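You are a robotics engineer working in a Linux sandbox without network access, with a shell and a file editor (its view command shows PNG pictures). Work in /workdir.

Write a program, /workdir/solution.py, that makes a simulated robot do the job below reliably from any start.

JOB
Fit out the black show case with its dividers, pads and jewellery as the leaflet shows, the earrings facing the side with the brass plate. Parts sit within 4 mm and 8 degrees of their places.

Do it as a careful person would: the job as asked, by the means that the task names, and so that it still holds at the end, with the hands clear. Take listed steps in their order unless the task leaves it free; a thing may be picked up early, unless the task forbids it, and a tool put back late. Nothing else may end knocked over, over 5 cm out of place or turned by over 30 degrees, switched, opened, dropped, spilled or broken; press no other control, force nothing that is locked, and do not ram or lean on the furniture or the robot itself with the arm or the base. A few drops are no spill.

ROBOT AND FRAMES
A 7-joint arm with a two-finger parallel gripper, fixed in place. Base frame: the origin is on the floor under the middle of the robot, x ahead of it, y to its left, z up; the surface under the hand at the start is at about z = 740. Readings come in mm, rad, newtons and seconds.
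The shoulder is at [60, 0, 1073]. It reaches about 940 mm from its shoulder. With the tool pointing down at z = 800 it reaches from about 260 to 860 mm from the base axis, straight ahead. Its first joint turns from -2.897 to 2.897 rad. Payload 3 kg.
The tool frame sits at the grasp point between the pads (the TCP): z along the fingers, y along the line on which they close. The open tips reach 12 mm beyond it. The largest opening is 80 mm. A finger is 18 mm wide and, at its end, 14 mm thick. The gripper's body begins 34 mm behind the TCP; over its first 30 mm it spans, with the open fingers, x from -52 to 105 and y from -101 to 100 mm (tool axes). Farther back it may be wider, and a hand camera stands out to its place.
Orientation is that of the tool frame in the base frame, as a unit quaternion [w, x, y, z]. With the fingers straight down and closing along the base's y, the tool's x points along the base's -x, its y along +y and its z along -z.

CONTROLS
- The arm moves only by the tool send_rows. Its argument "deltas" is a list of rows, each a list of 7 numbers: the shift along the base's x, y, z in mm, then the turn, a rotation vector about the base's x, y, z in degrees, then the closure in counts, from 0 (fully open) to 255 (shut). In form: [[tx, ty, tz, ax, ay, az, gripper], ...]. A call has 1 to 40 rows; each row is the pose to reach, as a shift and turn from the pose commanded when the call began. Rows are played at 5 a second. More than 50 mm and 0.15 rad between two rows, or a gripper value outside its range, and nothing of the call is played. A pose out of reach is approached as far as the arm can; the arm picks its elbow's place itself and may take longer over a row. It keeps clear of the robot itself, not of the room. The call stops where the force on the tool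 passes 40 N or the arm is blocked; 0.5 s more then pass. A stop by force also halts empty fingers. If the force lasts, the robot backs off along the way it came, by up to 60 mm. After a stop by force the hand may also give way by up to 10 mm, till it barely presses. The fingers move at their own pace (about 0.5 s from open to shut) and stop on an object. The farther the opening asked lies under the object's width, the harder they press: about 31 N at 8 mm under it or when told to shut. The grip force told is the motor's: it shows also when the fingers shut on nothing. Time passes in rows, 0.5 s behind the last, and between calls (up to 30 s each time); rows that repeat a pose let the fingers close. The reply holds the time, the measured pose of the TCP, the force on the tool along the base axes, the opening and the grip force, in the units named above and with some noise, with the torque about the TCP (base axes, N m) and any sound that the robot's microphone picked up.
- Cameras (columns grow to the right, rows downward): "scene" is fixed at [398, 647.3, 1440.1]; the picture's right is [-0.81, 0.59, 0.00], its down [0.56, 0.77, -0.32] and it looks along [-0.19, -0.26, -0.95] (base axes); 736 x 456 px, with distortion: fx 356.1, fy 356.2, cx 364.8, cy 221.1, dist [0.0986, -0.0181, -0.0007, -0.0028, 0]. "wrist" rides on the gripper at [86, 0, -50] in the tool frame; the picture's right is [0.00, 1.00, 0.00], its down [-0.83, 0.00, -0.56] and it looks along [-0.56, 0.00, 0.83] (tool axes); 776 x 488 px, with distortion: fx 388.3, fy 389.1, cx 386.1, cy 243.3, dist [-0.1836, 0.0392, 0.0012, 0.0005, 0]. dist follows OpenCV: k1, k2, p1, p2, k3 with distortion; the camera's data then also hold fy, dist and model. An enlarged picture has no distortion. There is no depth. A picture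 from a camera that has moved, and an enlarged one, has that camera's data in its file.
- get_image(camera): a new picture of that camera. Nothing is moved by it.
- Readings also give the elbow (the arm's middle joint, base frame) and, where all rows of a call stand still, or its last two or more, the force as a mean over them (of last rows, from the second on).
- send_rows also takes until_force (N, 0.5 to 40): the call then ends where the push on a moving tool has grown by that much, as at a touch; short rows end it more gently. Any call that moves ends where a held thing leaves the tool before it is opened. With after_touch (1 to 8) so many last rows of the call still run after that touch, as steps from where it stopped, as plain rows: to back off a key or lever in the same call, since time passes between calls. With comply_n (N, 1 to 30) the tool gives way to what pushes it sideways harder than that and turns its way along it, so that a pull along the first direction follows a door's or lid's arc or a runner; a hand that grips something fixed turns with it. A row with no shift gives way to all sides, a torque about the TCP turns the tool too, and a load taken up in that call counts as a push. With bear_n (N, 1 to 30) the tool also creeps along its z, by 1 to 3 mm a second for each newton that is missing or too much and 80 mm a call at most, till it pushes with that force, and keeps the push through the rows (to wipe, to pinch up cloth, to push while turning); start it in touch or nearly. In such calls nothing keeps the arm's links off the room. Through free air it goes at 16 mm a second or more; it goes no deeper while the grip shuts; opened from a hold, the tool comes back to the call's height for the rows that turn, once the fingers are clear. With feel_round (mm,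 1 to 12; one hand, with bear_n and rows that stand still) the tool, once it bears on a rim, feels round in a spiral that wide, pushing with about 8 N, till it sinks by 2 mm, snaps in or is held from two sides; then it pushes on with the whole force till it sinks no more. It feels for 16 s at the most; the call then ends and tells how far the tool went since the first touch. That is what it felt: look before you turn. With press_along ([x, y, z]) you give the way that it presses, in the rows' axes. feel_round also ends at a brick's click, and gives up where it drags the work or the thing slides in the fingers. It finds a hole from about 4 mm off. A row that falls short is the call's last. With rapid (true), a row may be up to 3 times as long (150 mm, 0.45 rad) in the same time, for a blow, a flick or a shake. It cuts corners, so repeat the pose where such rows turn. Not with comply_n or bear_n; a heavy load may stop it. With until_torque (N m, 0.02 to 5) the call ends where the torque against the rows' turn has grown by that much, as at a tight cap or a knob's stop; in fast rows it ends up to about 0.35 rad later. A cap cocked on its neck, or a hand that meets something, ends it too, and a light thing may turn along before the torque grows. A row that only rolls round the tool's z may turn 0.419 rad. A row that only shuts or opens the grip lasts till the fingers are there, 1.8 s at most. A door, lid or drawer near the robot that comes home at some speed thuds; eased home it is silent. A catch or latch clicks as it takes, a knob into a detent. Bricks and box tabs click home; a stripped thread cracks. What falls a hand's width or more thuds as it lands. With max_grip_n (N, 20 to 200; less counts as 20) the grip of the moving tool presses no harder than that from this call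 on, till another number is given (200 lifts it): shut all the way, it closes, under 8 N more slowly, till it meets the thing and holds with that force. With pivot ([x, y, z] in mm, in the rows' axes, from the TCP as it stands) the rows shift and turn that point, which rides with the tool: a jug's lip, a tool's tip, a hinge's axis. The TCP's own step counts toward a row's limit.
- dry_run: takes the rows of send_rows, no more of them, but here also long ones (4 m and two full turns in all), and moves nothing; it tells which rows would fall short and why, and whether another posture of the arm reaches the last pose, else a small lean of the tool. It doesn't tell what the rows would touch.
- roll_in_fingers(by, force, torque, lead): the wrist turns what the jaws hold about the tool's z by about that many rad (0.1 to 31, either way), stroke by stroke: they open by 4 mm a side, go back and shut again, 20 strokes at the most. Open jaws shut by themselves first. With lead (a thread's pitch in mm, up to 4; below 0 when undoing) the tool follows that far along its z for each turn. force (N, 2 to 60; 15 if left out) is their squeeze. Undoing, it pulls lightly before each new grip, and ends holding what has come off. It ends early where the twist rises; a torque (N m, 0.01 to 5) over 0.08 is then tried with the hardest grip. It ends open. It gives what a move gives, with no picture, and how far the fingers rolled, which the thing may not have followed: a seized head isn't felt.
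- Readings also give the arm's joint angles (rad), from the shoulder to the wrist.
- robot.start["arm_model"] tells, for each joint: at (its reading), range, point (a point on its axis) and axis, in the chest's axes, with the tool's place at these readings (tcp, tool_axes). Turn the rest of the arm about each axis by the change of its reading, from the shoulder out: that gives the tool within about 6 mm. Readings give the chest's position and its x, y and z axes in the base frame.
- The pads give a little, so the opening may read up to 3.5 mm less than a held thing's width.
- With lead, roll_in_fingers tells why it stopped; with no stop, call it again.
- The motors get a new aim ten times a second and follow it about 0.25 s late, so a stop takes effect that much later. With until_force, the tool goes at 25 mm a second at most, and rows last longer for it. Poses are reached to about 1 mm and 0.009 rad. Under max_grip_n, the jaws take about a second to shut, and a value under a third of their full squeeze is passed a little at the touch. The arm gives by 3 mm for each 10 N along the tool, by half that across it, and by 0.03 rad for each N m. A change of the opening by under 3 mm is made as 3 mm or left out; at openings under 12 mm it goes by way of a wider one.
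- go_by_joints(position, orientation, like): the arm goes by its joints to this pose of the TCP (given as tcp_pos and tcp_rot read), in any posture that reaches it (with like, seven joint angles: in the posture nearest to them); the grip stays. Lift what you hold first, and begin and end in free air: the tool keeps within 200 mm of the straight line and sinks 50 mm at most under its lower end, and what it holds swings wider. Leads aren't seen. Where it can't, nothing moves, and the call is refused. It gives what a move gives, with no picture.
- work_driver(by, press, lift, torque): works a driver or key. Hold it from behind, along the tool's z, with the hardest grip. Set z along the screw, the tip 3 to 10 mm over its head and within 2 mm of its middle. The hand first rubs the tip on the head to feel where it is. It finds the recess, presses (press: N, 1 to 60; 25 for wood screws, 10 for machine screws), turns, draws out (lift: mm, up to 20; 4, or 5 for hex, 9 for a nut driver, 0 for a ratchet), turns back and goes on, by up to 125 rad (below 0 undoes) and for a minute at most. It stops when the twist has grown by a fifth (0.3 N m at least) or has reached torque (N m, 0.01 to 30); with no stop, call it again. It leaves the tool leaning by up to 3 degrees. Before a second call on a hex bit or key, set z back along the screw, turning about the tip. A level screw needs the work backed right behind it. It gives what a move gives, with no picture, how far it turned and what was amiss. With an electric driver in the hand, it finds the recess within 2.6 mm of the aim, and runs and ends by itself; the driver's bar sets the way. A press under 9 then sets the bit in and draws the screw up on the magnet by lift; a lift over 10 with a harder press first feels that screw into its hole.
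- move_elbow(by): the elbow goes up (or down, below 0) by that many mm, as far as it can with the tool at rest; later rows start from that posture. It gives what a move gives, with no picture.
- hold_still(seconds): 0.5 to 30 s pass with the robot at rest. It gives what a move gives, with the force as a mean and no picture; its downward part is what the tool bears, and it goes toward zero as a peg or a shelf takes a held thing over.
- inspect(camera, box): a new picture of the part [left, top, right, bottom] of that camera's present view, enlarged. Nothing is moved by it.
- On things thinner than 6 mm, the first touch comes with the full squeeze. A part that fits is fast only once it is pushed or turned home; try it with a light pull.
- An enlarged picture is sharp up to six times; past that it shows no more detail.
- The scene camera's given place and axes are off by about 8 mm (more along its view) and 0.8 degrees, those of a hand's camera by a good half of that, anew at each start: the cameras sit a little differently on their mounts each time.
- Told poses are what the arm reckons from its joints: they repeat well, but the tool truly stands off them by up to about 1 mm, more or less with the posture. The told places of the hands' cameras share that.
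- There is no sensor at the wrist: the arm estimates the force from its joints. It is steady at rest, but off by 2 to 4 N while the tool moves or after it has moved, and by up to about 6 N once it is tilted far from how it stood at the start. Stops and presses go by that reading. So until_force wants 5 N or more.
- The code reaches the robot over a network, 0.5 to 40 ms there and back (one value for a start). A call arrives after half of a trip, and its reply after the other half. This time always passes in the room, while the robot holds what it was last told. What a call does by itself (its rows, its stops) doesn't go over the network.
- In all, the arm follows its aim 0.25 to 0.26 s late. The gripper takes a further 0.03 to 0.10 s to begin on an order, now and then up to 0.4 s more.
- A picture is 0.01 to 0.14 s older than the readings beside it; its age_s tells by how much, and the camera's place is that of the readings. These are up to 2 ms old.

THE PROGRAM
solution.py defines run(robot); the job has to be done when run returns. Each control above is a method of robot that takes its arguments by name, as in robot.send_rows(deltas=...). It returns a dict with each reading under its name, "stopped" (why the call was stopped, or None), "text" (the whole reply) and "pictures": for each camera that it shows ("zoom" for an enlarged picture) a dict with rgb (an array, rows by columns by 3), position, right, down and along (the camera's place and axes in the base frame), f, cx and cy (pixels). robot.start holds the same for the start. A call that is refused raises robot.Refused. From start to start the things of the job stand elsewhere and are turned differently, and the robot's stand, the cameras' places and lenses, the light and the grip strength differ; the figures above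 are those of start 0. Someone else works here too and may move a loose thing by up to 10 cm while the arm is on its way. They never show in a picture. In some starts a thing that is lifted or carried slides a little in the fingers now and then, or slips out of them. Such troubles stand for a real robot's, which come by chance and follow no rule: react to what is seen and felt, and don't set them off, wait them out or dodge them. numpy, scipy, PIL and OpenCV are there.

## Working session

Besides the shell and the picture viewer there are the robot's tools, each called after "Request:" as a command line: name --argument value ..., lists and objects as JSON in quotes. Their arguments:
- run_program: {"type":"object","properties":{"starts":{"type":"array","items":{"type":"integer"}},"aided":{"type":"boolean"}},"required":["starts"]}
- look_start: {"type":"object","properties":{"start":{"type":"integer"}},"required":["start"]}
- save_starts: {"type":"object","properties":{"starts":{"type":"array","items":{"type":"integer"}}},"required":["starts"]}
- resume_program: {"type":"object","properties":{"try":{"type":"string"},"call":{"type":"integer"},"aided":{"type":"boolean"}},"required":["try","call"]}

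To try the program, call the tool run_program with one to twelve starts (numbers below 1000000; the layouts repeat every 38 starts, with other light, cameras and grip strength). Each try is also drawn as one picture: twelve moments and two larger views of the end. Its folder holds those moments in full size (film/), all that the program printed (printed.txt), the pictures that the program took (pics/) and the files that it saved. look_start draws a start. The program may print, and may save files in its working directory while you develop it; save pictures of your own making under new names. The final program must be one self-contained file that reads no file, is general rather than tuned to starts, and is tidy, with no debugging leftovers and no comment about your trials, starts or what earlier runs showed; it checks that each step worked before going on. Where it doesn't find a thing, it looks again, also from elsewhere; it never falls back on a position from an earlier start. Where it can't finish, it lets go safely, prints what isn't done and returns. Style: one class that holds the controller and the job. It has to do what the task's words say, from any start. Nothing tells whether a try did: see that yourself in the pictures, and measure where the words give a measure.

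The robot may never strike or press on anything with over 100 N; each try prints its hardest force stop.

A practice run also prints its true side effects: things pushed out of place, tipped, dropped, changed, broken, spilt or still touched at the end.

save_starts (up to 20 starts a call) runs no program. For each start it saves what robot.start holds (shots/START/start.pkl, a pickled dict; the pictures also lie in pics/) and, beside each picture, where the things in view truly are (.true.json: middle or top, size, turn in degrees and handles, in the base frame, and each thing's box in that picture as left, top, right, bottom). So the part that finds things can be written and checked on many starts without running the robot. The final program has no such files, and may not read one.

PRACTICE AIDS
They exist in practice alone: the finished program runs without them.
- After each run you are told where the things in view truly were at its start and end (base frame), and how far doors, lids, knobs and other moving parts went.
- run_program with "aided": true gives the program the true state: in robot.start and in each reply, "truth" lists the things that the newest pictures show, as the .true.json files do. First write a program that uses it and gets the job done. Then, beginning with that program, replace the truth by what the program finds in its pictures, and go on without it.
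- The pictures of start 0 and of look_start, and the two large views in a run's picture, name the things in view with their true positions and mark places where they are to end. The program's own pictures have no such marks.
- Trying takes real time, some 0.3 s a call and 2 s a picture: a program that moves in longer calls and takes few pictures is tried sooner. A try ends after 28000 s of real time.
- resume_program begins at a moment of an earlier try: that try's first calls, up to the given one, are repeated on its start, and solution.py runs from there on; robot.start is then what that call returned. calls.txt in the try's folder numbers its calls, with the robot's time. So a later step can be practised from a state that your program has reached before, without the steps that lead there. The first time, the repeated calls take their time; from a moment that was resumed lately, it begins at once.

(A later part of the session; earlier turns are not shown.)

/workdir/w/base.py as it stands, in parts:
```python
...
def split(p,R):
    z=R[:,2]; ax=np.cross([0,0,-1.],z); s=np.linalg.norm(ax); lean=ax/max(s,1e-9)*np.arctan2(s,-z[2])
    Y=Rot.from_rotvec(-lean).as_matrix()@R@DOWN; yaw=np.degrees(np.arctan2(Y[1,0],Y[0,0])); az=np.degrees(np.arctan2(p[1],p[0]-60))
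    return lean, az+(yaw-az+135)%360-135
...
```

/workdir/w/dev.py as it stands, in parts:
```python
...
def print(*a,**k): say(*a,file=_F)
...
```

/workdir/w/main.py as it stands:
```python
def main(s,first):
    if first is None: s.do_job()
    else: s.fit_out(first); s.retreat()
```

Request:
run_program --starts '[1024,1025,1026,1027,1028,1029,1030,1031,1032,1033,1047,1048]' --aided false

```text
start 1024: the program ran to its end; ended at 730 s after 525 calls; force stops 0; side effects: none; picture: runs/045_start1024/film.png
truly, at the start (base frame, mm): black show case middle [547.0, 397.0, 764.0], turned -45.0 degrees; long divider middle [449.0, 297.0, 765.0], turned -45.0 degrees; short divider middle [424.0, 273.0, 765.0], turned -45.0 degrees; short divider middle [400.0, 248.0, 765.0], turned -45.0 degrees; cream slotted pad middle [437.0, 570.0, 758.0], turned -45.0 degrees; pink earring card middle [839.0, 173.0, 785.0], turned -45.0 degrees; cream slotted pad middle [414.0, 690.0, 757.0], turned -47.0 degrees; black earring card middle [718.0, 293.0, 785.0], turned -45.0 degrees; cream slotted pad middle [305.0, 479.0, 758.0], turned 106.0 degrees; teal earring card middle [779.0, 233.0, 785.0], turned -45.0 degrees; blue finger pad middle [254.0, 587.0, 770.0], turned -159.0 degrees; gold band ring middle [270.0, 348.0, 753.0], turned -118.0 degrees; narrow gold bangle middle [146.0, 460.0, 754.0], turned -102.0 degrees; blue finger pad middle [702.0, 191.0, 770.0], turned -158.0 degrees; silver band ring middle [506.0, 137.0, 753.0], turned -34.0 degrees; narrow silver bangle middle [782.0, 98.0, 755.0], turned 38.0 degrees
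truly, at the end (base frame, mm): black show case middle [547.0, 397.0, 764.0], turned -45.0 degrees; long divider middle [547.0, 397.0, 766.0], turned -45.0 degrees; short divider middle [576.0, 369.0, 766.0], turned -134.0 degrees; short divider middle [518.0, 425.0, 766.0], turned -135.0 degrees; cream slotted pad middle [575.0, 426.0, 764.0], turned -44.0 degrees; pink earring card middle [516.0, 480.0, 794.0], turned -45.0 degrees; cream slotted pad middle [632.0, 370.0, 764.0], turned -45.0 degrees; black earring card middle [572.0, 423.0, 794.0], turned -44.0 degrees; cream slotted pad middle [518.0, 482.0, 764.0], turned 135.0 degrees; teal earring card middle [629.0, 367.0, 794.0], turned -45.0 degrees; blue finger pad middle [462.0, 424.0, 776.0], turned -135.0 degrees; gold band ring middle [463.0, 425.0, 764.0], turned -134.0 degrees; narrow gold bangle middle [519.0, 368.0, 778.0], turned -103.0 degrees; blue finger pad middle [577.0, 313.0, 776.0], turned -135.0 degrees; silver band ring middle [577.0, 313.0, 764.0], turned -33.0 degrees; narrow silver bangle middle [518.0, 369.0, 766.0], turned 54.0 degrees

start 1025: the program ran to its end; ended at 785 s after 558 calls; force stops 0; side effects: none; picture: runs/045_start1025/film.png
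truly, at the start (base frame, mm): black show case middle [591.0, 421.0, 764.0], turned -46.0 degrees; long divider middle [491.0, 324.0, 765.0], turned -46.0 degrees; short divider middle [466.0, 299.0, 765.0], turned -46.0 degrees; short divider middle [440.0, 275.0, 765.0], turned -46.0 degrees; cream slotted pad middle [484.0, 596.0, 758.0], turned -46.0 degrees; pink earring card middle [878.0, 191.0, 785.0], turned -46.0 degrees; cream slotted pad middle [408.0, 675.0, 758.0], turned -46.0 degrees; black earring card middle [760.0, 313.0, 785.0], turned -46.0 degrees; cream slotted pad middle [348.0, 460.0, 758.0], turned 120.0 degrees; teal earring card middle [819.0, 252.0, 785.0], turned -46.0 degrees; blue finger pad middle [329.0, 599.0, 770.0], turned -46.0 degrees; gold band ring middle [236.0, 519.0, 753.0], turned -168.0 degrees; narrow gold bangle middle [268.0, 396.0, 752.0], turned -107.0 degrees; blue finger pad middle [693.0, 205.0, 770.0], turned 139.0 degrees; silver band ring middle [664.0, 136.0, 753.0], turned -159.0 degrees; narrow silver bangle middle [602.0, 61.0, 753.0], turned -115.0 degrees
truly, at the end (base frame, mm): black show case middle [591.0, 421.0, 764.0], turned -46.0 degrees; long divider middle [591.0, 421.0, 766.0], turned -46.0 degrees; short divider middle [619.0, 393.0, 766.0], turned -136.0 degrees; short divider middle [563.0, 450.0, 766.0], turned -136.0 degrees; cream slotted pad middle [620.0, 449.0, 764.0], turned -46.0 degrees; pink earring card middle [561.0, 504.0, 794.0], turned -46.0 degrees; cream slotted pad middle [675.0, 391.0, 764.0], turned 134.0 degrees; black earring card middle [617.0, 447.0, 794.0], turned -46.0 degrees; cream slotted pad middle [564.0, 506.0, 764.0], turned 134.0 degrees; teal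 earring card middle [673.0, 389.0, 794.0], turned -46.0 degrees; blue finger pad middle [506.0, 451.0, 776.0], turned -46.0 degrees; gold band ring middle [507.0, 451.0, 764.0], turned 177.0 degrees; narrow gold bangle middle [562.0, 393.0, 778.0], turned -122.0 degrees; blue finger pad middle [618.0, 336.0, 776.0], turned 134.0 degrees; silver band ring middle [618.0, 337.0, 764.0], turned -159.0 degrees; narrow silver bangle middle [561.0, 393.0, 766.0], turned -102.0 degrees

start 1026: the program ran to its end; ended at 793 s after 567 calls; force stops 0; side effects: none; picture: runs/045_start1026/film.png
truly, at the start (base frame, mm): black show case middle [608.0, 396.0, 764.0], turned -45.0 degrees; long divider middle [509.0, 297.0, 765.0], turned -45.0 degrees; short divider middle [484.0, 272.0, 765.0], turned -45.0 degrees; short divider middle [460.0, 247.0, 765.0], turned -45.0 degrees; cream slotted pad middle [521.0, 602.0, 758.0], turned 150.0 degrees; pink earring card middle [899.0, 170.0, 785.0], turned -45.0 degrees; cream slotted pad middle [421.0, 647.0, 758.0], turned -45.0 degrees; black earring card middle [778.0, 291.0, 785.0], turned -45.0 degrees; cream slotted pad middle [395.0, 517.0, 758.0], turned 76.0 degrees; teal earring card middle [839.0, 230.0, 785.0], turned -45.0 degrees; blue finger pad middle [296.0, 607.0, 770.0], turned 57.0 degrees; gold band ring middle [375.0, 712.0, 753.0], turned -167.0 degrees; narrow gold bangle middle [309.0, 392.0, 755.0], turned 88.0 degrees; blue finger pad middle [704.0, 209.0, 770.0], turned -45.0 degrees; silver band ring middle [443.0, 209.0, 744.0], turned 143.0 degrees; narrow silver bangle middle [630.0, 153.0, 755.0], turned -112.0 degrees
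truly, at the end (base frame, mm): black show case middle [608.0, 396.0, 764.0], turned -45.0 degrees; long divider middle [608.0, 396.0, 766.0], turned -45.0 degrees; short divider middle [636.0, 368.0, 766.0], turned -135.0 degrees; short divider middle [579.0, 424.0, 766.0], turned -135.0 degrees; cream slotted pad middle [693.0, 368.0, 764.0], turned -45.0 degrees; pink earring card middle [578.0, 478.0, 794.0], turned -45.0 degrees; cream slotted pad middle [635.0, 424.0, 764.0], turned -45.0 degrees; black earring card middle [632.0, 422.0, 794.0], turned -45.0 degrees; cream slotted pad middle [579.0, 481.0, 764.0], turned 135.0 degrees; teal earring card middle [690.0, 365.0, 794.0], turned -45.0 degrees; blue finger pad middle [522.0, 424.0, 776.0], turned 45.0 degrees; gold band ring middle [522.0, 425.0, 764.0], turned -179.0 degrees; narrow gold bangle middle [579.0, 369.0, 778.0], turned 89.0 degrees; blue finger pad middle [637.0, 311.0, 776.0], turned -45.0 degrees; silver band ring middle [637.0, 311.0, 764.0], turned 143.0 degrees; narrow silver bangle middle [579.0, 367.0, 766.0], turned -97.0 degrees

start 1027: the program ran to its end; ended at 779 s after 574 calls; force stops 0; side effects: none; picture: runs/045_start1027/film.png
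truly, at the start (base frame, mm): black show case middle [568.0, 313.0, 764.0], turned -45.0 degrees; long divider middle [469.0, 214.0, 765.0], turned -45.0 degrees; short divider middle [444.0, 190.0, 765.0], turned -45.0 degrees; short divider middle [419.0, 165.0, 765.0], turned -45.0 degrees; cream slotted pad middle [403.0, 454.0, 758.0], turned 100.0 degrees; pink earring card middle [858.0, 86.0, 785.0], turned -45.0 degrees; cream slotted pad middle [378.0, 587.0, 758.0], turned 26.0 degrees; black earring card middle [738.0, 207.0, 785.0], turned -45.0 degrees; cream slotted pad middle [328.0, 363.0, 758.0], turned -116.0 degrees; teal earring card middle [798.0, 147.0, 785.0], turned -45.0 degrees; blue finger pad middle [248.0, 514.0, 770.0], turned -33.0 degrees; gold band ring middle [262.0, 248.0, 744.0], turned -108.0 degrees; narrow gold bangle middle [177.0, 396.0, 755.0], turned -9.0 degrees; blue finger pad middle [663.0, 125.0, 770.0], turned -45.0 degrees; silver band ring middle [586.0, 58.0, 753.0], turned 53.0 degrees; narrow silver bangle middle [637.0, -68.0, 755.0], turned -50.0 degrees
truly, at the end (base frame, mm): black show case middle [568.0, 313.0, 764.0], turned -45.0 degrees; long divider middle [568.0, 313.0, 766.0], turned -45.0 degrees; short divider middle [597.0, 285.0, 766.0], turned -135.0 degrees; short divider middle [540.0, 342.0, 766.0], turned -135.0 degrees; cream slotted pad middle [596.0, 341.0, 764.0], turned 135.0 degrees; pink earring card middle [538.0, 396.0, 794.0], turned -45.0 degrees; cream slotted pad middle [653.0, 284.0, 764.0], turned -45.0 degrees; black earring card middle [593.0, 339.0, 794.0], turned -45.0 degrees; cream slotted pad middle [541.0, 398.0, 764.0], turned -45.0 degrees; teal earring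 card middle [651.0, 282.0, 794.0], turned -45.0 degrees; blue finger pad middle [483.0, 342.0, 776.0], turned -45.0 degrees; gold band ring middle [484.0, 342.0, 764.0], turned -94.0 degrees; narrow gold bangle middle [540.0, 285.0, 778.0], turned -24.0 degrees; blue finger pad middle [596.0, 229.0, 776.0], turned -45.0 degrees; silver band ring middle [597.0, 229.0, 764.0], turned 53.0 degrees; narrow silver bangle middle [539.0, 285.0, 766.0], turned -35.0 degrees

start 1028: the program ran to its end; ended at 797 s after 567 calls; force stops 0; side effects: none; picture: runs/045_start1028/film.png
truly, at the start (base frame, mm): black show case middle [558.0, 7.0, 764.0], turned -90.0 degrees; long divider middle [418.0, 8.0, 765.0], turned -90.0 degrees; short divider middle [383.0, 8.0, 765.0], turned -90.0 degrees; short divider middle [348.0, 8.0, 765.0], turned -90.0 degrees; cream slotted pad middle [615.0, 204.0, 758.0], turned 149.0 degrees; pink earring card middle [602.0, -358.0, 785.0], turned -90.0 degrees; cream slotted pad middle [605.0, 317.0, 758.0], turned -90.0 degrees; black earring card middle [603.0, -188.0, 785.0], turned -90.0 degrees; cream slotted pad middle [484.0, 218.0, 758.0], turned -91.0 degrees; teal earring card middle [602.0, -273.0, 785.0], turned -90.0 degrees; blue finger pad middle [480.0, 392.0, 770.0], turned 177.0 degrees; gold band ring middle [372.0, 199.0, 753.0], turned -101.0 degrees; narrow gold bangle middle [335.0, 302.0, 755.0], turned 78.0 degrees; blue finger pad middle [468.0, -173.0, 770.0], turned 2.0 degrees; silver band ring middle [534.0, -249.0, 753.0], turned -104.0 degrees; narrow silver bangle middle [395.0, -322.0, 755.0], turned 38.0 degrees
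truly, at the end (base frame, mm): black show case middle [558.0, 7.0, 764.0], turned -90.0 degrees; long divider middle [558.0, 7.0, 766.0], turned -90.0 degrees; short divider middle [558.0, -33.0, 766.0], turned 180.0 degrees; short divider middle [558.0, 47.0, 766.0], turned 180.0 degrees; cream slotted pad middle [597.0, 6.0, 764.0], turned -90.0 degrees; pink earring card middle [595.0, 88.0, 794.0], turned -90.0 degrees; cream slotted pad middle [598.0, -73.0, 764.0], turned 90.0 degrees; black earring card middle [594.0, 6.0, 794.0], turned -90.0 degrees; cream slotted pad middle [598.0, 87.0, 764.0], turned -90.0 degrees; teal earring card middle [595.0, -73.0, 794.0], turned -90.0 degrees; blue finger pad middle [518.0, -73.0, 776.0], turned 180.0 degrees; gold band ring middle [520.0, 87.0, 764.0], turned -115.0 degrees; narrow gold bangle middle [518.0, 7.0, 778.0], turned 48.0 degrees; blue finger pad middle [519.0, 87.0, 776.0], turned 0.0 degrees; silver band ring middle [518.0, -73.0, 764.0], turned -106.0 degrees; narrow silver bangle middle [518.0, 7.0, 766.0], turned 54.0 degrees

start 1029: the program ran to its end; ended at 760 s after 525 calls; force stops 0; side effects: none; picture: runs/045_start1029/film.png
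truly, at the start (base frame, mm): black show case middle [449.0, 481.0, 764.0], turned -46.0 degrees; long divider middle [348.0, 385.0, 765.0], turned -46.0 degrees; short divider middle [322.0, 360.0, 765.0], turned -46.0 degrees; short divider middle [297.0, 336.0, 765.0], turned -46.0 degrees; cream slotted pad middle [342.0, 793.0, 754.0], turned -47.0 degrees; pink earring card middle [734.0, 249.0, 785.0], turned -46.0 degrees; cream slotted pad middle [267.0, 737.0, 758.0], turned -46.0 degrees; black earring card middle [617.0, 372.0, 785.0], turned -46.0 degrees; cream slotted pad middle [238.0, 618.0, 758.0], turned -64.0 degrees; teal earring card middle [675.0, 310.0, 785.0], turned -46.0 degrees; blue finger pad middle [82.0, 662.0, 770.0], turned 22.0 degrees; gold band ring middle [208.0, 510.0, 753.0], turned -55.0 degrees; narrow gold bangle middle [84.0, 502.0, 752.0], turned -163.0 degrees; blue finger pad middle [476.0, 169.0, 770.0], turned -46.0 degrees; silver band ring middle [466.0, 267.0, 753.0], turned -171.0 degrees; narrow silver bangle middle [533.0, 106.0, 755.0], turned 31.0 degrees
truly, at the end (base frame, mm): black show case middle [449.0, 481.0, 764.0], turned -46.0 degrees; long divider middle [449.0, 482.0, 766.0], turned -46.0 degrees; short divider middle [476.0, 453.0, 766.0], turned -136.0 degrees; short divider middle [421.0, 511.0, 766.0], turned -136.0 degrees; cream slotted pad middle [532.0, 452.0, 764.0], turned -46.0 degrees; pink earring card middle [420.0, 565.0, 794.0], turned -46.0 degrees; cream slotted pad middle [478.0, 510.0, 764.0], turned -46.0 degrees; black earring card middle [476.0, 507.0, 794.0], turned -46.0 degrees; cream slotted pad middle [422.0, 568.0, 764.0], turned -46.0 degrees; teal earring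 card middle [530.0, 449.0, 794.0], turned -46.0 degrees; blue finger pad middle [475.0, 396.0, 776.0], turned -46.0 degrees; gold band ring middle [365.0, 513.0, 764.0], turned -70.0 degrees; narrow gold bangle middle [420.0, 454.0, 778.0], turned -162.0 degrees; blue finger pad middle [365.0, 513.0, 776.0], turned -46.0 degrees; silver band ring middle [475.0, 397.0, 764.0], turned -155.0 degrees; narrow silver bangle middle [421.0, 454.0, 766.0], turned 46.0 degrees

start 1030: the program ran to its end; ended at 859 s after 602 calls; force stops 0; side effects: none; picture: runs/045_start1030/film.png
truly, at the start (base frame, mm): black show case middle [608.0, 325.0, 764.0], turned -45.0 degrees; long divider middle [509.0, 226.0, 765.0], turned -45.0 degrees; short divider middle [484.0, 202.0, 765.0], turned -45.0 degrees; short divider middle [460.0, 177.0, 765.0], turned -45.0 degrees; cream slotted pad middle [515.0, 535.0, 758.0], turned -33.0 degrees; pink earring card middle [899.0, 100.0, 785.0], turned -45.0 degrees; cream slotted pad middle [438.0, 631.0, 758.0], turned -67.0 degrees; black earring card middle [778.0, 220.0, 785.0], turned -45.0 degrees; cream slotted pad middle [400.0, 391.0, 758.0], turned 40.0 degrees; teal earring card middle [839.0, 160.0, 785.0], turned -45.0 degrees; blue finger pad middle [263.0, 430.0, 770.0], turned 29.0 degrees; gold band ring middle [320.0, 571.0, 753.0], turned -8.0 degrees; narrow gold bangle middle [324.0, 261.0, 753.0], turned -24.0 degrees; blue finger pad middle [869.0, 6.0, 770.0], turned 108.0 degrees; silver band ring middle [680.0, 163.0, 753.0], turned -128.0 degrees; narrow silver bangle middle [619.0, -34.0, 753.0], turned -63.0 degrees
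truly, at the end (base frame, mm): black show case middle [608.0, 325.0, 764.0], turned -45.0 degrees; long divider middle [608.0, 325.0, 766.0], turned -45.0 degrees; short divider middle [637.0, 297.0, 766.0], turned -135.0 degrees; short divider middle [580.0, 354.0, 766.0], turned -135.0 degrees; cream slotted pad middle [636.0, 354.0, 764.0], turned -45.0 degrees; pink earring card middle [577.0, 408.0, 794.0], turned -45.0 degrees; cream slotted pad middle [693.0, 297.0, 764.0], turned 135.0 degrees; black earring card middle [634.0, 351.0, 794.0], turned -45.0 degrees; cream slotted pad middle [579.0, 411.0, 764.0], turned 135.0 degrees; teal earring card middle [691.0, 294.0, 794.0], turned -45.0 degrees; blue finger pad middle [523.0, 354.0, 776.0], turned 45.0 degrees; gold band ring middle [523.0, 354.0, 764.0], turned -23.0 degrees; narrow gold bangle middle [580.0, 297.0, 778.0], turned -38.0 degrees; blue finger pad middle [636.0, 241.0, 776.0], turned 135.0 degrees; silver band ring middle [636.0, 241.0, 764.0], turned 173.0 degrees; narrow silver bangle middle [579.0, 296.0, 766.0], turned -48.0 degrees

start 1031: the program ran to its end; ended at 842 s after 577 calls; force stops 0; side effects: none; picture: runs/045_start1031/film.png
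truly, at the start (base frame, mm): black show case middle [447.0, 434.0, 764.0], turned -44.0 degrees; long divider middle [350.0, 334.0, 765.0], turned -44.0 degrees; short divider middle [325.0, 309.0, 765.0], turned -44.0 degrees; short divider middle [301.0, 283.0, 765.0], turned -44.0 degrees; cream slotted pad middle [346.0, 624.0, 758.0], turned 170.0 degrees; pink earring card middle [741.0, 213.0, 785.0], turned -44.0 degrees; cream slotted pad middle [254.0, 720.0, 758.0], turned 55.0 degrees; black earring card middle [619.0, 331.0, 785.0], turned -44.0 degrees; cream slotted pad middle [258.0, 545.0, 758.0], turned -133.0 degrees; teal earring card middle [680.0, 272.0, 785.0], turned -44.0 degrees; blue finger pad middle [92.0, 623.0, 770.0], turned -149.0 degrees; gold band ring middle [226.0, 403.0, 753.0], turned -93.0 degrees; narrow gold bangle middle [42.0, 514.0, 755.0], turned -41.0 degrees; blue finger pad middle [546.0, 248.0, 770.0], turned -44.0 degrees; silver band ring middle [417.0, 220.0, 753.0], turned -65.0 degrees; narrow silver bangle middle [534.0, 103.0, 755.0], turned -65.0 degrees
truly, at the end (base frame, mm): black show case middle [447.0, 434.0, 764.0], turned -44.0 degrees; long divider middle [447.0, 434.0, 766.0], turned -44.0 degrees; short divider middle [476.0, 407.0, 766.0], turned -134.0 degrees; short divider middle [419.0, 463.0, 766.0], turned -134.0 degrees; cream slotted pad middle [475.0, 464.0, 764.0], turned 136.0 degrees; pink earring card middle [415.0, 516.0, 794.0], turned -44.0 degrees; cream slotted pad middle [533.0, 408.0, 764.0], turned -44.0 degrees; black earring card middle [473.0, 461.0, 794.0], turned -44.0 degrees; cream slotted pad middle [417.0, 519.0, 764.0], turned -44.0 degrees; teal earring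 card middle [530.0, 406.0, 794.0], turned -44.0 degrees; blue finger pad middle [477.0, 350.0, 776.0], turned -134.0 degrees; gold band ring middle [362.0, 462.0, 764.0], turned -92.0 degrees; narrow gold bangle middle [419.0, 405.0, 778.0], turned -71.0 degrees; blue finger pad middle [362.0, 462.0, 776.0], turned -44.0 degrees; silver band ring middle [477.0, 351.0, 764.0], turned -50.0 degrees; narrow silver bangle middle [419.0, 404.0, 766.0], turned -35.0 degrees

start 1032: the program ran to its end; ended at 757 s after 535 calls; force stops 0; side effects: none; picture: runs/045_start1032/film.png
truly, at the start (base frame, mm): black show case middle [530.0, 400.0, 764.0], turned -47.0 degrees; long divider middle [427.0, 305.0, 765.0], turned -47.0 degrees; short divider middle [401.0, 281.0, 765.0], turned -47.0 degrees; short divider middle [376.0, 257.0, 765.0], turned -47.0 degrees; cream slotted pad middle [457.0, 742.0, 749.0], turned -48.0 degrees; pink earring card middle [811.0, 164.0, 785.0], turned -47.0 degrees; cream slotted pad middle [352.0, 658.0, 758.0], turned -47.0 degrees; black earring card middle [696.0, 288.0, 785.0], turned -47.0 degrees; cream slotted pad middle [368.0, 500.0, 758.0], turned 131.0 degrees; teal earring card middle [754.0, 226.0, 785.0], turned -47.0 degrees; blue finger pad middle [254.0, 540.0, 770.0], turned -4.0 degrees; gold band ring middle [285.0, 376.0, 753.0], turned -81.0 degrees; narrow gold bangle middle [275.0, 714.0, 755.0], turned 93.0 degrees; blue finger pad middle [633.0, 208.0, 770.0], turned 120.0 degrees; silver band ring middle [674.0, 133.0, 753.0], turned -136.0 degrees; narrow silver bangle middle [590.0, 61.0, 755.0], turned 71.0 degrees
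truly, at the end (base frame, mm): black show case middle [530.0, 400.0, 764.0], turned -47.0 degrees; long divider middle [529.0, 400.0, 766.0], turned -47.0 degrees; short divider middle [557.0, 371.0, 766.0], turned -137.0 degrees; short divider middle [502.0, 430.0, 766.0], turned -137.0 degrees; cream slotted pad middle [613.0, 369.0, 764.0], turned -47.0 degrees; pink earring card middle [502.0, 484.0, 794.0], turned -47.0 degrees; cream slotted pad middle [558.0, 427.0, 764.0], turned -47.0 degrees; black earring card middle [556.0, 424.0, 794.0], turned -47.0 degrees; cream slotted pad middle [504.0, 486.0, 764.0], turned 133.0 degrees; teal earring card middle [611.0, 366.0, 794.0], turned -47.0 degrees; blue finger pad middle [446.0, 432.0, 776.0], turned -47.0 degrees; gold band ring middle [446.0, 433.0, 764.0], turned -81.0 degrees; narrow gold bangle middle [500.0, 374.0, 778.0], turned 78.0 degrees; blue finger pad middle [555.0, 314.0, 776.0], turned 133.0 degrees; silver band ring middle [554.0, 314.0, 764.0], turned -136.0 degrees; narrow silver bangle middle [500.0, 373.0, 766.0], turned 88.0 degrees

start 1033: the program ran to its end; ended at 718 s after 502 calls; force stops 0; side effects: none; picture: runs/045_start1033/film.png
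truly, at the start (base frame, mm): black show case middle [552.0, 385.0, 764.0], turned -47.0 degrees; long divider middle [449.0, 290.0, 765.0], turned -47.0 degrees; short divider middle [424.0, 266.0, 765.0], turned -47.0 degrees; short divider middle [398.0, 242.0, 765.0], turned -47.0 degrees; cream slotted pad middle [450.0, 562.0, 758.0], turned -47.0 degrees; pink earring card middle [833.0, 148.0, 785.0], turned -47.0 degrees; cream slotted pad middle [424.0, 675.0, 758.0], turned 143.0 degrees; black earring card middle [718.0, 273.0, 785.0], turned -47.0 degrees; cream slotted pad middle [344.0, 484.0, 758.0], turned 145.0 degrees; teal earring card middle [776.0, 210.0, 785.0], turned -47.0 degrees; blue finger pad middle [258.0, 644.0, 770.0], turned -172.0 degrees; gold band ring middle [211.0, 563.0, 753.0], turned 133.0 degrees; narrow gold bangle middle [209.0, 394.0, 753.0], turned 149.0 degrees; blue finger pad middle [640.0, 194.0, 770.0], turned -47.0 degrees; silver band ring middle [678.0, 4.0, 753.0], turned -78.0 degrees; narrow silver bangle middle [572.0, 26.0, 755.0], turned -23.0 degrees
truly, at the end (base frame, mm): black show case middle [552.0, 385.0, 764.0], turned -47.0 degrees; long divider middle [552.0, 385.0, 766.0], turned -47.0 degrees; short divider middle [579.0, 356.0, 766.0], turned -137.0 degrees; short divider middle [525.0, 415.0, 766.0], turned -137.0 degrees; cream slotted pad middle [581.0, 412.0, 764.0], turned -47.0 degrees; pink earring card middle [525.0, 469.0, 794.0], turned -47.0 degrees; cream slotted pad middle [636.0, 353.0, 764.0], turned -47.0 degrees; black earring card middle [579.0, 409.0, 794.0], turned -47.0 degrees; cream slotted pad middle [527.0, 471.0, 764.0], turned 133.0 degrees; teal earring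 card middle [634.0, 351.0, 794.0], turned -47.0 degrees; blue finger pad middle [577.0, 299.0, 776.0], turned 133.0 degrees; gold band ring middle [469.0, 417.0, 764.0], turned 124.0 degrees; narrow gold bangle middle [522.0, 358.0, 778.0], turned 148.0 degrees; blue finger pad middle [469.0, 417.0, 776.0], turned -47.0 degrees; silver band ring middle [577.0, 299.0, 764.0], turned -64.0 degrees; narrow silver bangle middle [523.0, 358.0, 766.0], turned -9.0 degrees

start 1047: the program ran to its end; ended at 738 s after 522 calls; force stops 0; side effects: none; picture: runs/045_start1047/film.png
truly, at the start (base frame, mm): black show case middle [575.0, -12.0, 764.0], turned -89.0 degrees; long divider middle [435.0, -14.0, 765.0], turned -89.0 degrees; short divider middle [400.0, -14.0, 765.0], turned -89.0 degrees; short divider middle [365.0, -15.0, 765.0], turned -89.0 degrees; cream slotted pad middle [617.0, 189.0, 758.0], turned -89.0 degrees; pink earring card middle [627.0, -376.0, 785.0], turned -89.0 degrees; cream slotted pad middle [616.0, 299.0, 758.0], turned -89.0 degrees; black earring card middle [624.0, -206.0, 785.0], turned -89.0 degrees; cream slotted pad middle [445.0, 185.0, 758.0], turned -176.0 degrees; teal earring card middle [625.0, -291.0, 785.0], turned -89.0 degrees; blue finger pad middle [501.0, 340.0, 770.0], turned 67.0 degrees; gold band ring middle [363.0, 218.0, 753.0], turned 82.0 degrees; narrow gold bangle middle [354.0, 289.0, 755.0], turned -89.0 degrees; blue finger pad middle [371.0, -227.0, 770.0], turned -119.0 degrees; silver band ring middle [379.0, 133.0, 753.0], turned 38.0 degrees; narrow silver bangle middle [520.0, -406.0, 755.0], turned 128.0 degrees
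truly, at the end (base frame, mm): black show case middle [575.0, -12.0, 764.0], turned -89.0 degrees; long divider middle [576.0, -12.0, 766.0], turned -89.0 degrees; short divider middle [576.0, -52.0, 766.0], turned -179.0 degrees; short divider middle [575.0, 29.0, 766.0], turned -179.0 degrees; cream slotted pad middle [616.0, -11.0, 764.0], turned -89.0 degrees; pink earring card middle [610.0, 68.0, 794.0], turned -89.0 degrees; cream slotted pad middle [616.0, -92.0, 764.0], turned 91.0 degrees; black earring card middle [612.0, -12.0, 794.0], turned -89.0 degrees; cream slotted pad middle [614.0, 69.0, 764.0], turned -89.0 degrees; teal earring card middle [613.0, -92.0, 794.0], turned -89.0 degrees; blue finger pad middle [537.0, -92.0, 776.0], turned 1.0 degrees; gold band ring middle [534.0, 68.0, 764.0], turned 67.0 degrees; narrow gold bangle middle [535.0, -12.0, 778.0], turned -118.0 degrees; blue finger pad middle [534.0, 68.0, 776.0], turned -89.0 degrees; silver band ring middle [538.0, -91.0, 764.0], turned 23.0 degrees; narrow silver bangle middle [536.0, -13.0, 766.0], turned 142.0 degrees

start 1048: the program ran to its end; ended at 762 s after 536 calls; force stops 0; side effects: none; picture: runs/045_start1048/film.png
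truly, at the start (base frame, mm): black show case middle [431.0, 357.0, 764.0], turned -47.0 degrees; long divider middle [329.0, 261.0, 765.0], turned -47.0 degrees; short divider middle [303.0, 237.0, 765.0], turned -47.0 degrees; short divider middle [277.0, 213.0, 765.0], turned -47.0 degrees; cream slotted pad middle [327.0, 534.0, 758.0], turned -47.0 degrees; pink earring card middle [714.0, 121.0, 785.0], turned -47.0 degrees; cream slotted pad middle [209.0, 566.0, 758.0], turned 16.0 degrees; black earring card middle [597.0, 246.0, 785.0], turned -47.0 degrees; cream slotted pad middle [255.0, 468.0, 758.0], turned 40.0 degrees; teal earring card middle [655.0, 184.0, 785.0], turned -47.0 degrees; blue finger pad middle [68.0, 545.0, 770.0], turned -179.0 degrees; gold band ring middle [143.0, 311.0, 750.0], turned 78.0 degrees; narrow gold bangle middle [149.0, 441.0, 755.0], turned -106.0 degrees; blue finger pad middle [506.0, 121.0, 770.0], turned 117.0 degrees; silver band ring middle [569.0, 30.0, 753.0], turned 108.0 degrees; narrow silver bangle middle [541.0, -44.0, 755.0], turned -130.0 degrees
truly, at the end (base frame, mm): black show case middle [431.0, 357.0, 764.0], turned -47.0 degrees; long divider middle [431.0, 357.0, 766.0], turned -47.0 degrees; short divider middle [458.0, 328.0, 766.0], turned -137.0 degrees; short divider middle [403.0, 386.0, 766.0], turned -137.0 degrees; cream slotted pad middle [515.0, 326.0, 764.0], turned 133.0 degrees; pink earring card middle [403.0, 440.0, 794.0], turned -47.0 degrees; cream slotted pad middle [460.0, 385.0, 764.0], turned -47.0 degrees; black earring card middle [458.0, 382.0, 794.0], turned -47.0 degrees; cream slotted pad middle [405.0, 443.0, 764.0], turned 133.0 degrees; teal earring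 card middle [512.0, 324.0, 794.0], turned -47.0 degrees; blue finger pad middle [457.0, 271.0, 776.0], turned 133.0 degrees; gold band ring middle [346.0, 389.0, 764.0], turned 147.0 degrees; narrow gold bangle middle [401.0, 330.0, 778.0], turned -136.0 degrees; blue finger pad middle [347.0, 389.0, 776.0], turned 133.0 degrees; silver band ring middle [457.0, 271.0, 764.0], turned 108.0 degrees; narrow silver bangle middle [401.0, 330.0, 766.0], turned -100.0 degrees
```

```bash
cd /workdir; cmp solution.py /tmp/final_045.py && echo "final unchanged"; for d in runs/045_*; do echo "$d: [$(cat $d/printed.txt | tr '\n' ' ')]"; done; ls runs/045_start1024 runs/045_start1024/film
cat > /tmp/chk.py <<'E'
import numpy as np
# order: case, long, short, short, cream, pink, cream, black, cream, teal, blue, goldring, goldbangle, blue, silverring, silverbangle
D={
1024:(-45,"547 397 547 397 576 369 518 425 575 426 516 480 632 370 572 423 518 482 629 367 462 424 463 425 519 368 577 313 577 313 518 369"),
1025:(-46,"591 421 591 421 619 393 563 450 620 449 561 504 675 391 617 447 564 506 673 389 506 451 507 451 562 393 618 336 618 337 561 393"),
1026:(-45,"608 396 608 396 636 368 579 424 693 368 578 478 635 424 632 422 579 481 690 365 522 424 522 425 579 369 637 311 637 311 579 367"),
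1027:(-45,"568 313 568 313 597 285 540 342 596 341 538 396 653 284 593 339 541 398 651 282 483 342 484 342 540 285 596 229 597 229 539 285"),
1028:(-90,"558 7 558 7 558 -33 558 47 597 6 595 88 598 -73 594 6 598 87 595 -73 518 -73 520 87 518 7 519 87 518 -73 518 7"),
1029:(-46,"449 481 449 482 476 453 421 511 532 452 420 565 478 510 476 507 422 568 530 449 475 396 365 513 420 454 365 513 475 397 421 454"),
1030:(-45,"608 325 608 325 637 297 580 354 636 354 577 408 693 297 634 351 579 411 691 294 523 354 523 354 580 297 636 241 636 241 579 296"),
1031:(-44,"447 434 447 434 476 407 419 463 475 464 415 516 533 408 473 461 417 519 530 406 477 350 362 462 419 405 362 462 477 351 419 404"),
1032:(-47,"530 400 529 400 557 371 502 430 613 369 502 484 558 427 556 424 504 486 611 366 446 432 446 433 500 374 555 314 554 314 500 373"),
1033:(-47,"552 385 552 385 579 356 525 415 581 412 525 469 636 353 579 409 527 471 634 351 577 299 469 417 522 358 469 417 577 299 523 358"),
1047:(-89,"575 -12 576 -12 576 -52 575 29 616 -11 610 68 616 -92 612 -12 614 69 613 -92 537 -92 534 68 535 -12 534 68 538 -91 536 -13"),
1048:(-47,"431 357 431 357 458 328 403 386 515 326 403 440 460 385 458 382 405 443 512 324 457 271 346 389 401 330 347 389 457 271 401 330")}
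N="long short short cream pink cream black cream teal blue goldring goldbangle blue silverring silverbangle".split()
G=dict(long=[(0,0)],short=[(-40,0),(40,0)],cream=[(x,40) for x in(-80,0,80)],pink=[(-80,36.7)],black=[(0,36.7)],teal=[(80,36.7)],blue=[(-80,-40),(80,-40)],goldring=[(-80,-40)],silverring=[(80,-40)],goldbangle=[(0,-40)],silverbangle=[(0,-40)])
for s,(a,t) in D.items():
    P=np.array(t.split(),float).reshape(-1,2); a=np.radians(a); R=np.array([[np.cos(a),-np.sin(a)],[np.sin(a),np.cos(a)]])
    L=(P[1:]-P[0])@R; e=[min(np.hypot(*(p-g)) for g in G[n]) for n,p in zip(N,L)]
    print(s,'worst %.1f'%max(e),N[int(np.argmax(e))])
E
python /tmp/chk.py
```

```text
final unchanged
runs/045_start1024: []
runs/045_start1025: []
runs/045_start1026: []
runs/045_start1027: []
runs/045_start1028: []
runs/045_start1029: []
runs/045_start1030: []
runs/045_start1031: []
runs/045_start1032: []
runs/045_start1033: []
runs/045_start1047: []
runs/045_start1048: []
runs/045_start1024:
calls.txt
film
film.png
pics
printed.txt
solution.py

runs/045_start1024/film:
00_0s.png
01_30s.png
02_84s.png
03_113s.png
04_146s.png
05_190s.png
06_240s.png
07_302s.png
08_383s.png
09_499s.png
10_621s.png
11_730s.png
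1024 worst 1.9 blue
1025 worst 1.3 silverring
1026 worst 2.0 black
1027 worst 1.3 cream
1028 worst 2.0 goldring
1029 worst 2.3 goldring
1030 worst 1.4 cream
1031 worst 1.4 short
1032 worst 1.8 goldring
1033 worst 1.1 goldring
1047 worst 2.3 silverring
1048 worst 1.4 goldring
```

View /workdir/runs/045_start1030/film.png

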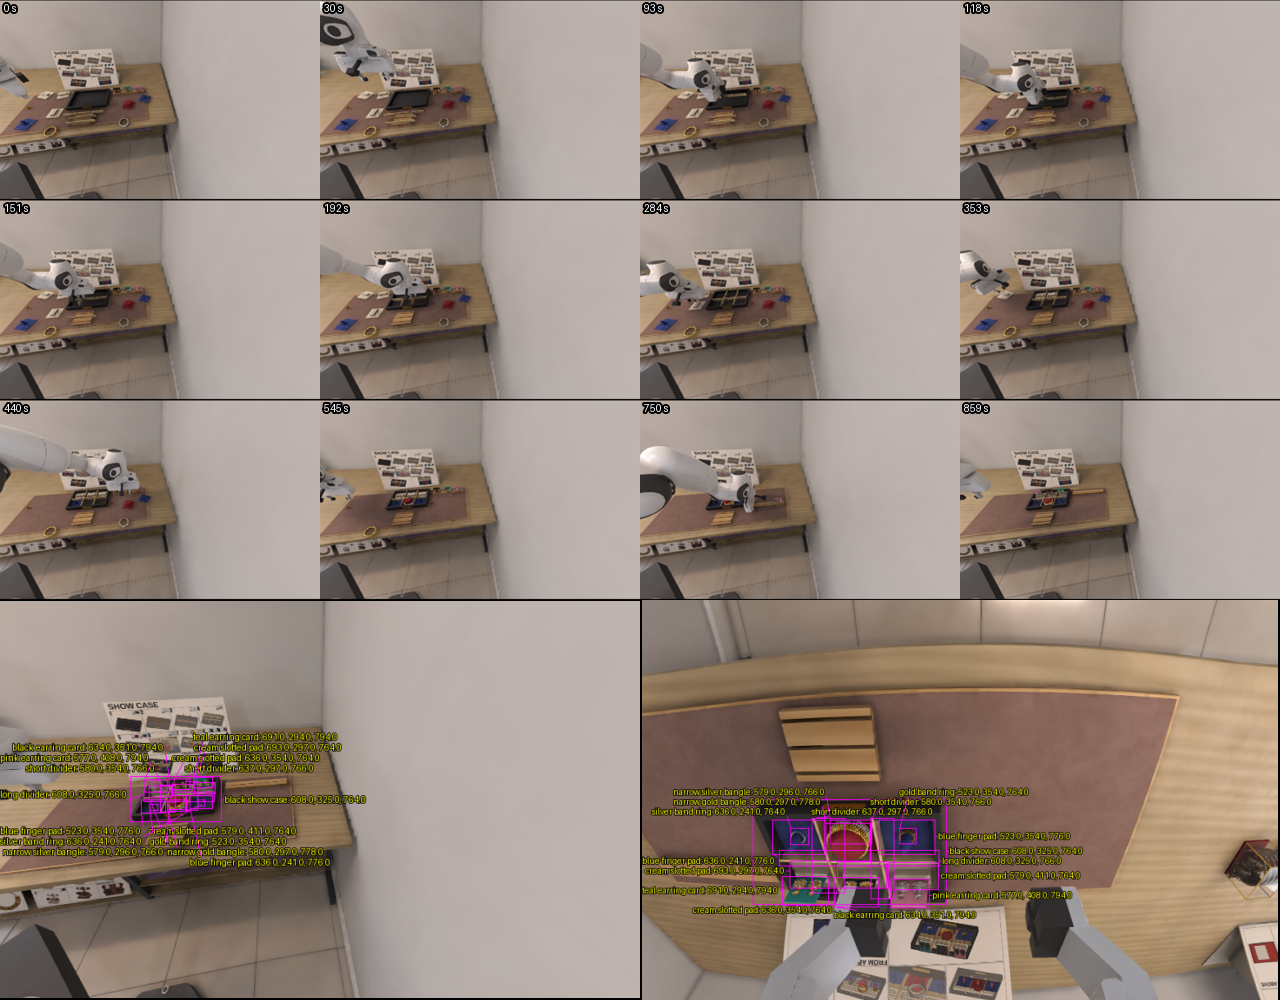

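```bash
cd /workdir; python - <<'E'
from PIL import Image, ImageDraw
import glob,os,re
ds=sorted(glob.glob('runs/045_*'))
m=Image.new('RGB',(4*480,3*302))
for i,d in enumerate(ds):
    fs=sorted(glob.glob(d+'/pics/*_wrist.png'),key=lambda f:int(os.path.basename(f).split('_')[0]))
    names=[l.split()[3] for l in open(d+'/calls.txt') if len(l.split())>3]
    print(d[-4:],len(fs),names.count('get_image'))
    im=Image.open(fs[-1]).rotate(180).resize((480,302)); ImageDraw.Draw(im).text((4,4),d[-4:],fill='yellow'); m.paste(im,(480*(i%4),302*(i//4)))
m.save('w/m.png')
E
```

```text
1024 118 117
1025 123 122
1026 125 124
1027 133 132
1028 127 126
1029 118 117
1030 134 133
1031 125 124
1032 121 120
1033 111 110
1047 117 116
1048 120 119
```

View /workdir/w/m.png

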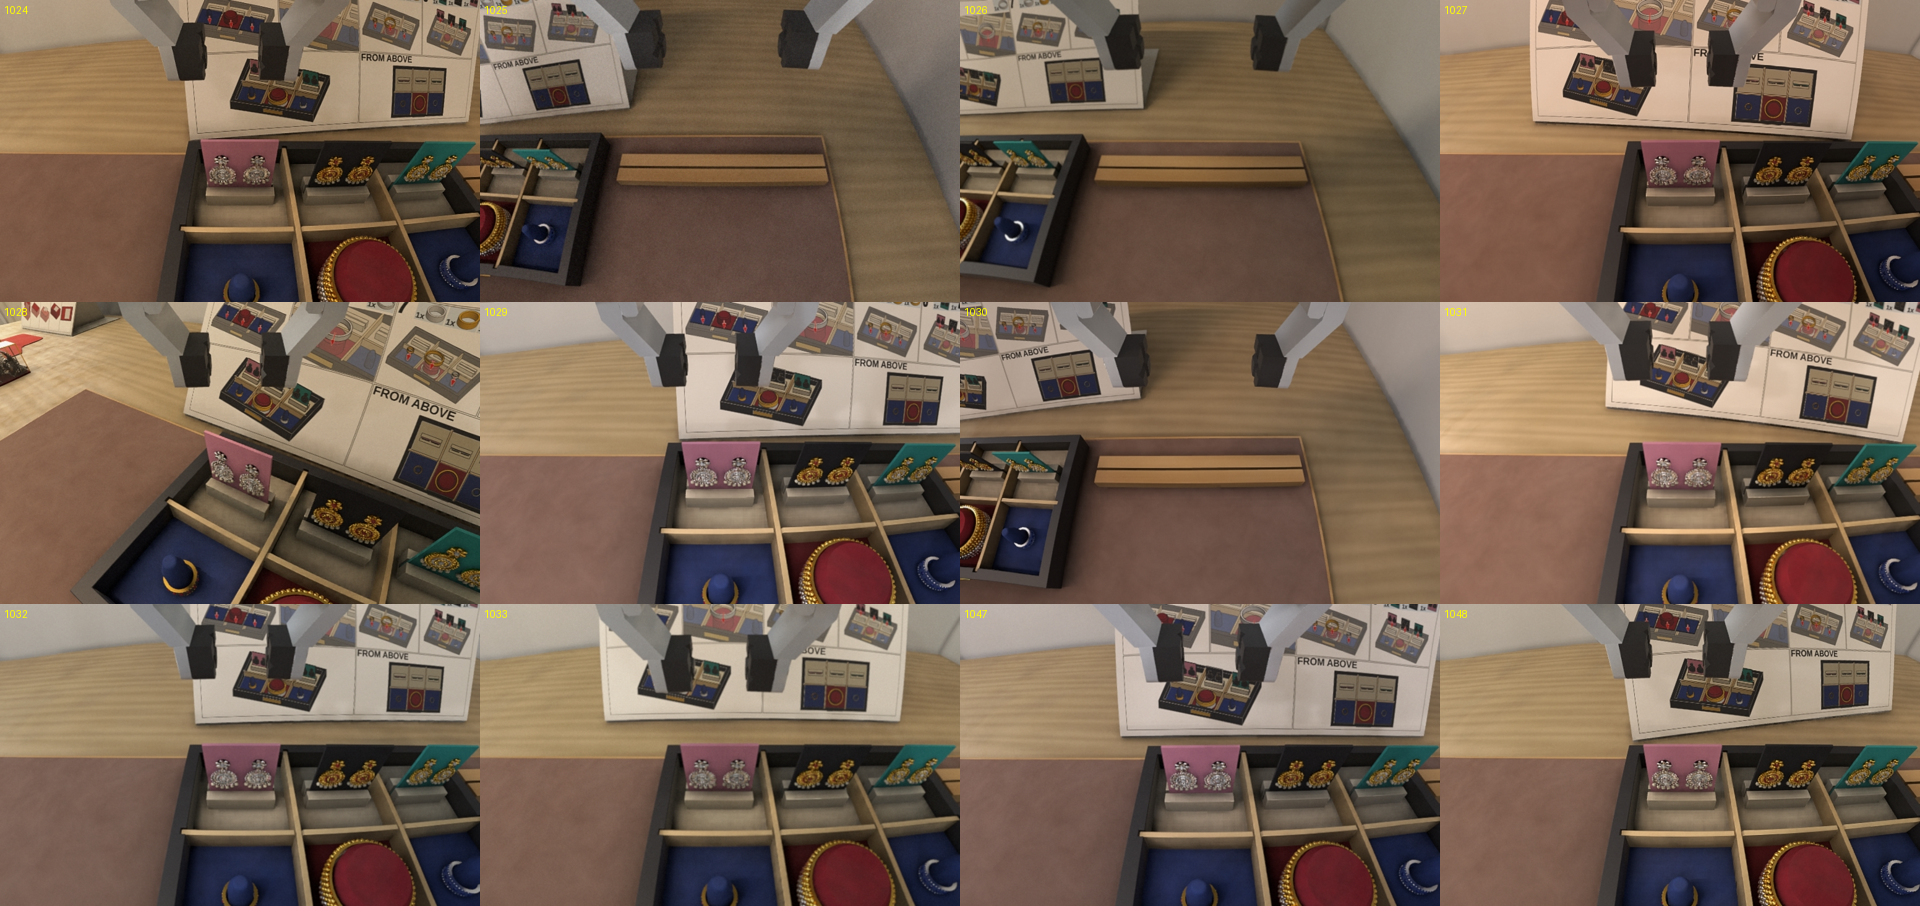

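```bash
cd /workdir; cp -r src /tmp/src_045; python w/build.py --loud "take put_in topple lean_on_holder drag_towards steepen check_seat drag_divider stand_up bring_nearer push_upright"; cat w/ev.sh; wc -l solution.py
```

```text
#!/bin/bash
# events of every start of a run
for d in runs/$1_start*; do echo -n "${d##*start}: "; grep -E "False|None|sound|Traceback|Not done|passed its" $d/dev.txt | grep -vE "insert None|view_of|travel|line_up" | sed -E 's/( [a-z]{3,4}:[0-9.]+)+//g; s/plan\(c([0-9.]+)[^)]*\)//; s/P\([^)]*\)//; s/ +/ /g' | cut -c1-45 | tr '\n' '|' | cut -c1-${2:-300}; echo; done | grep -v '^$'
2107 solution.py
```

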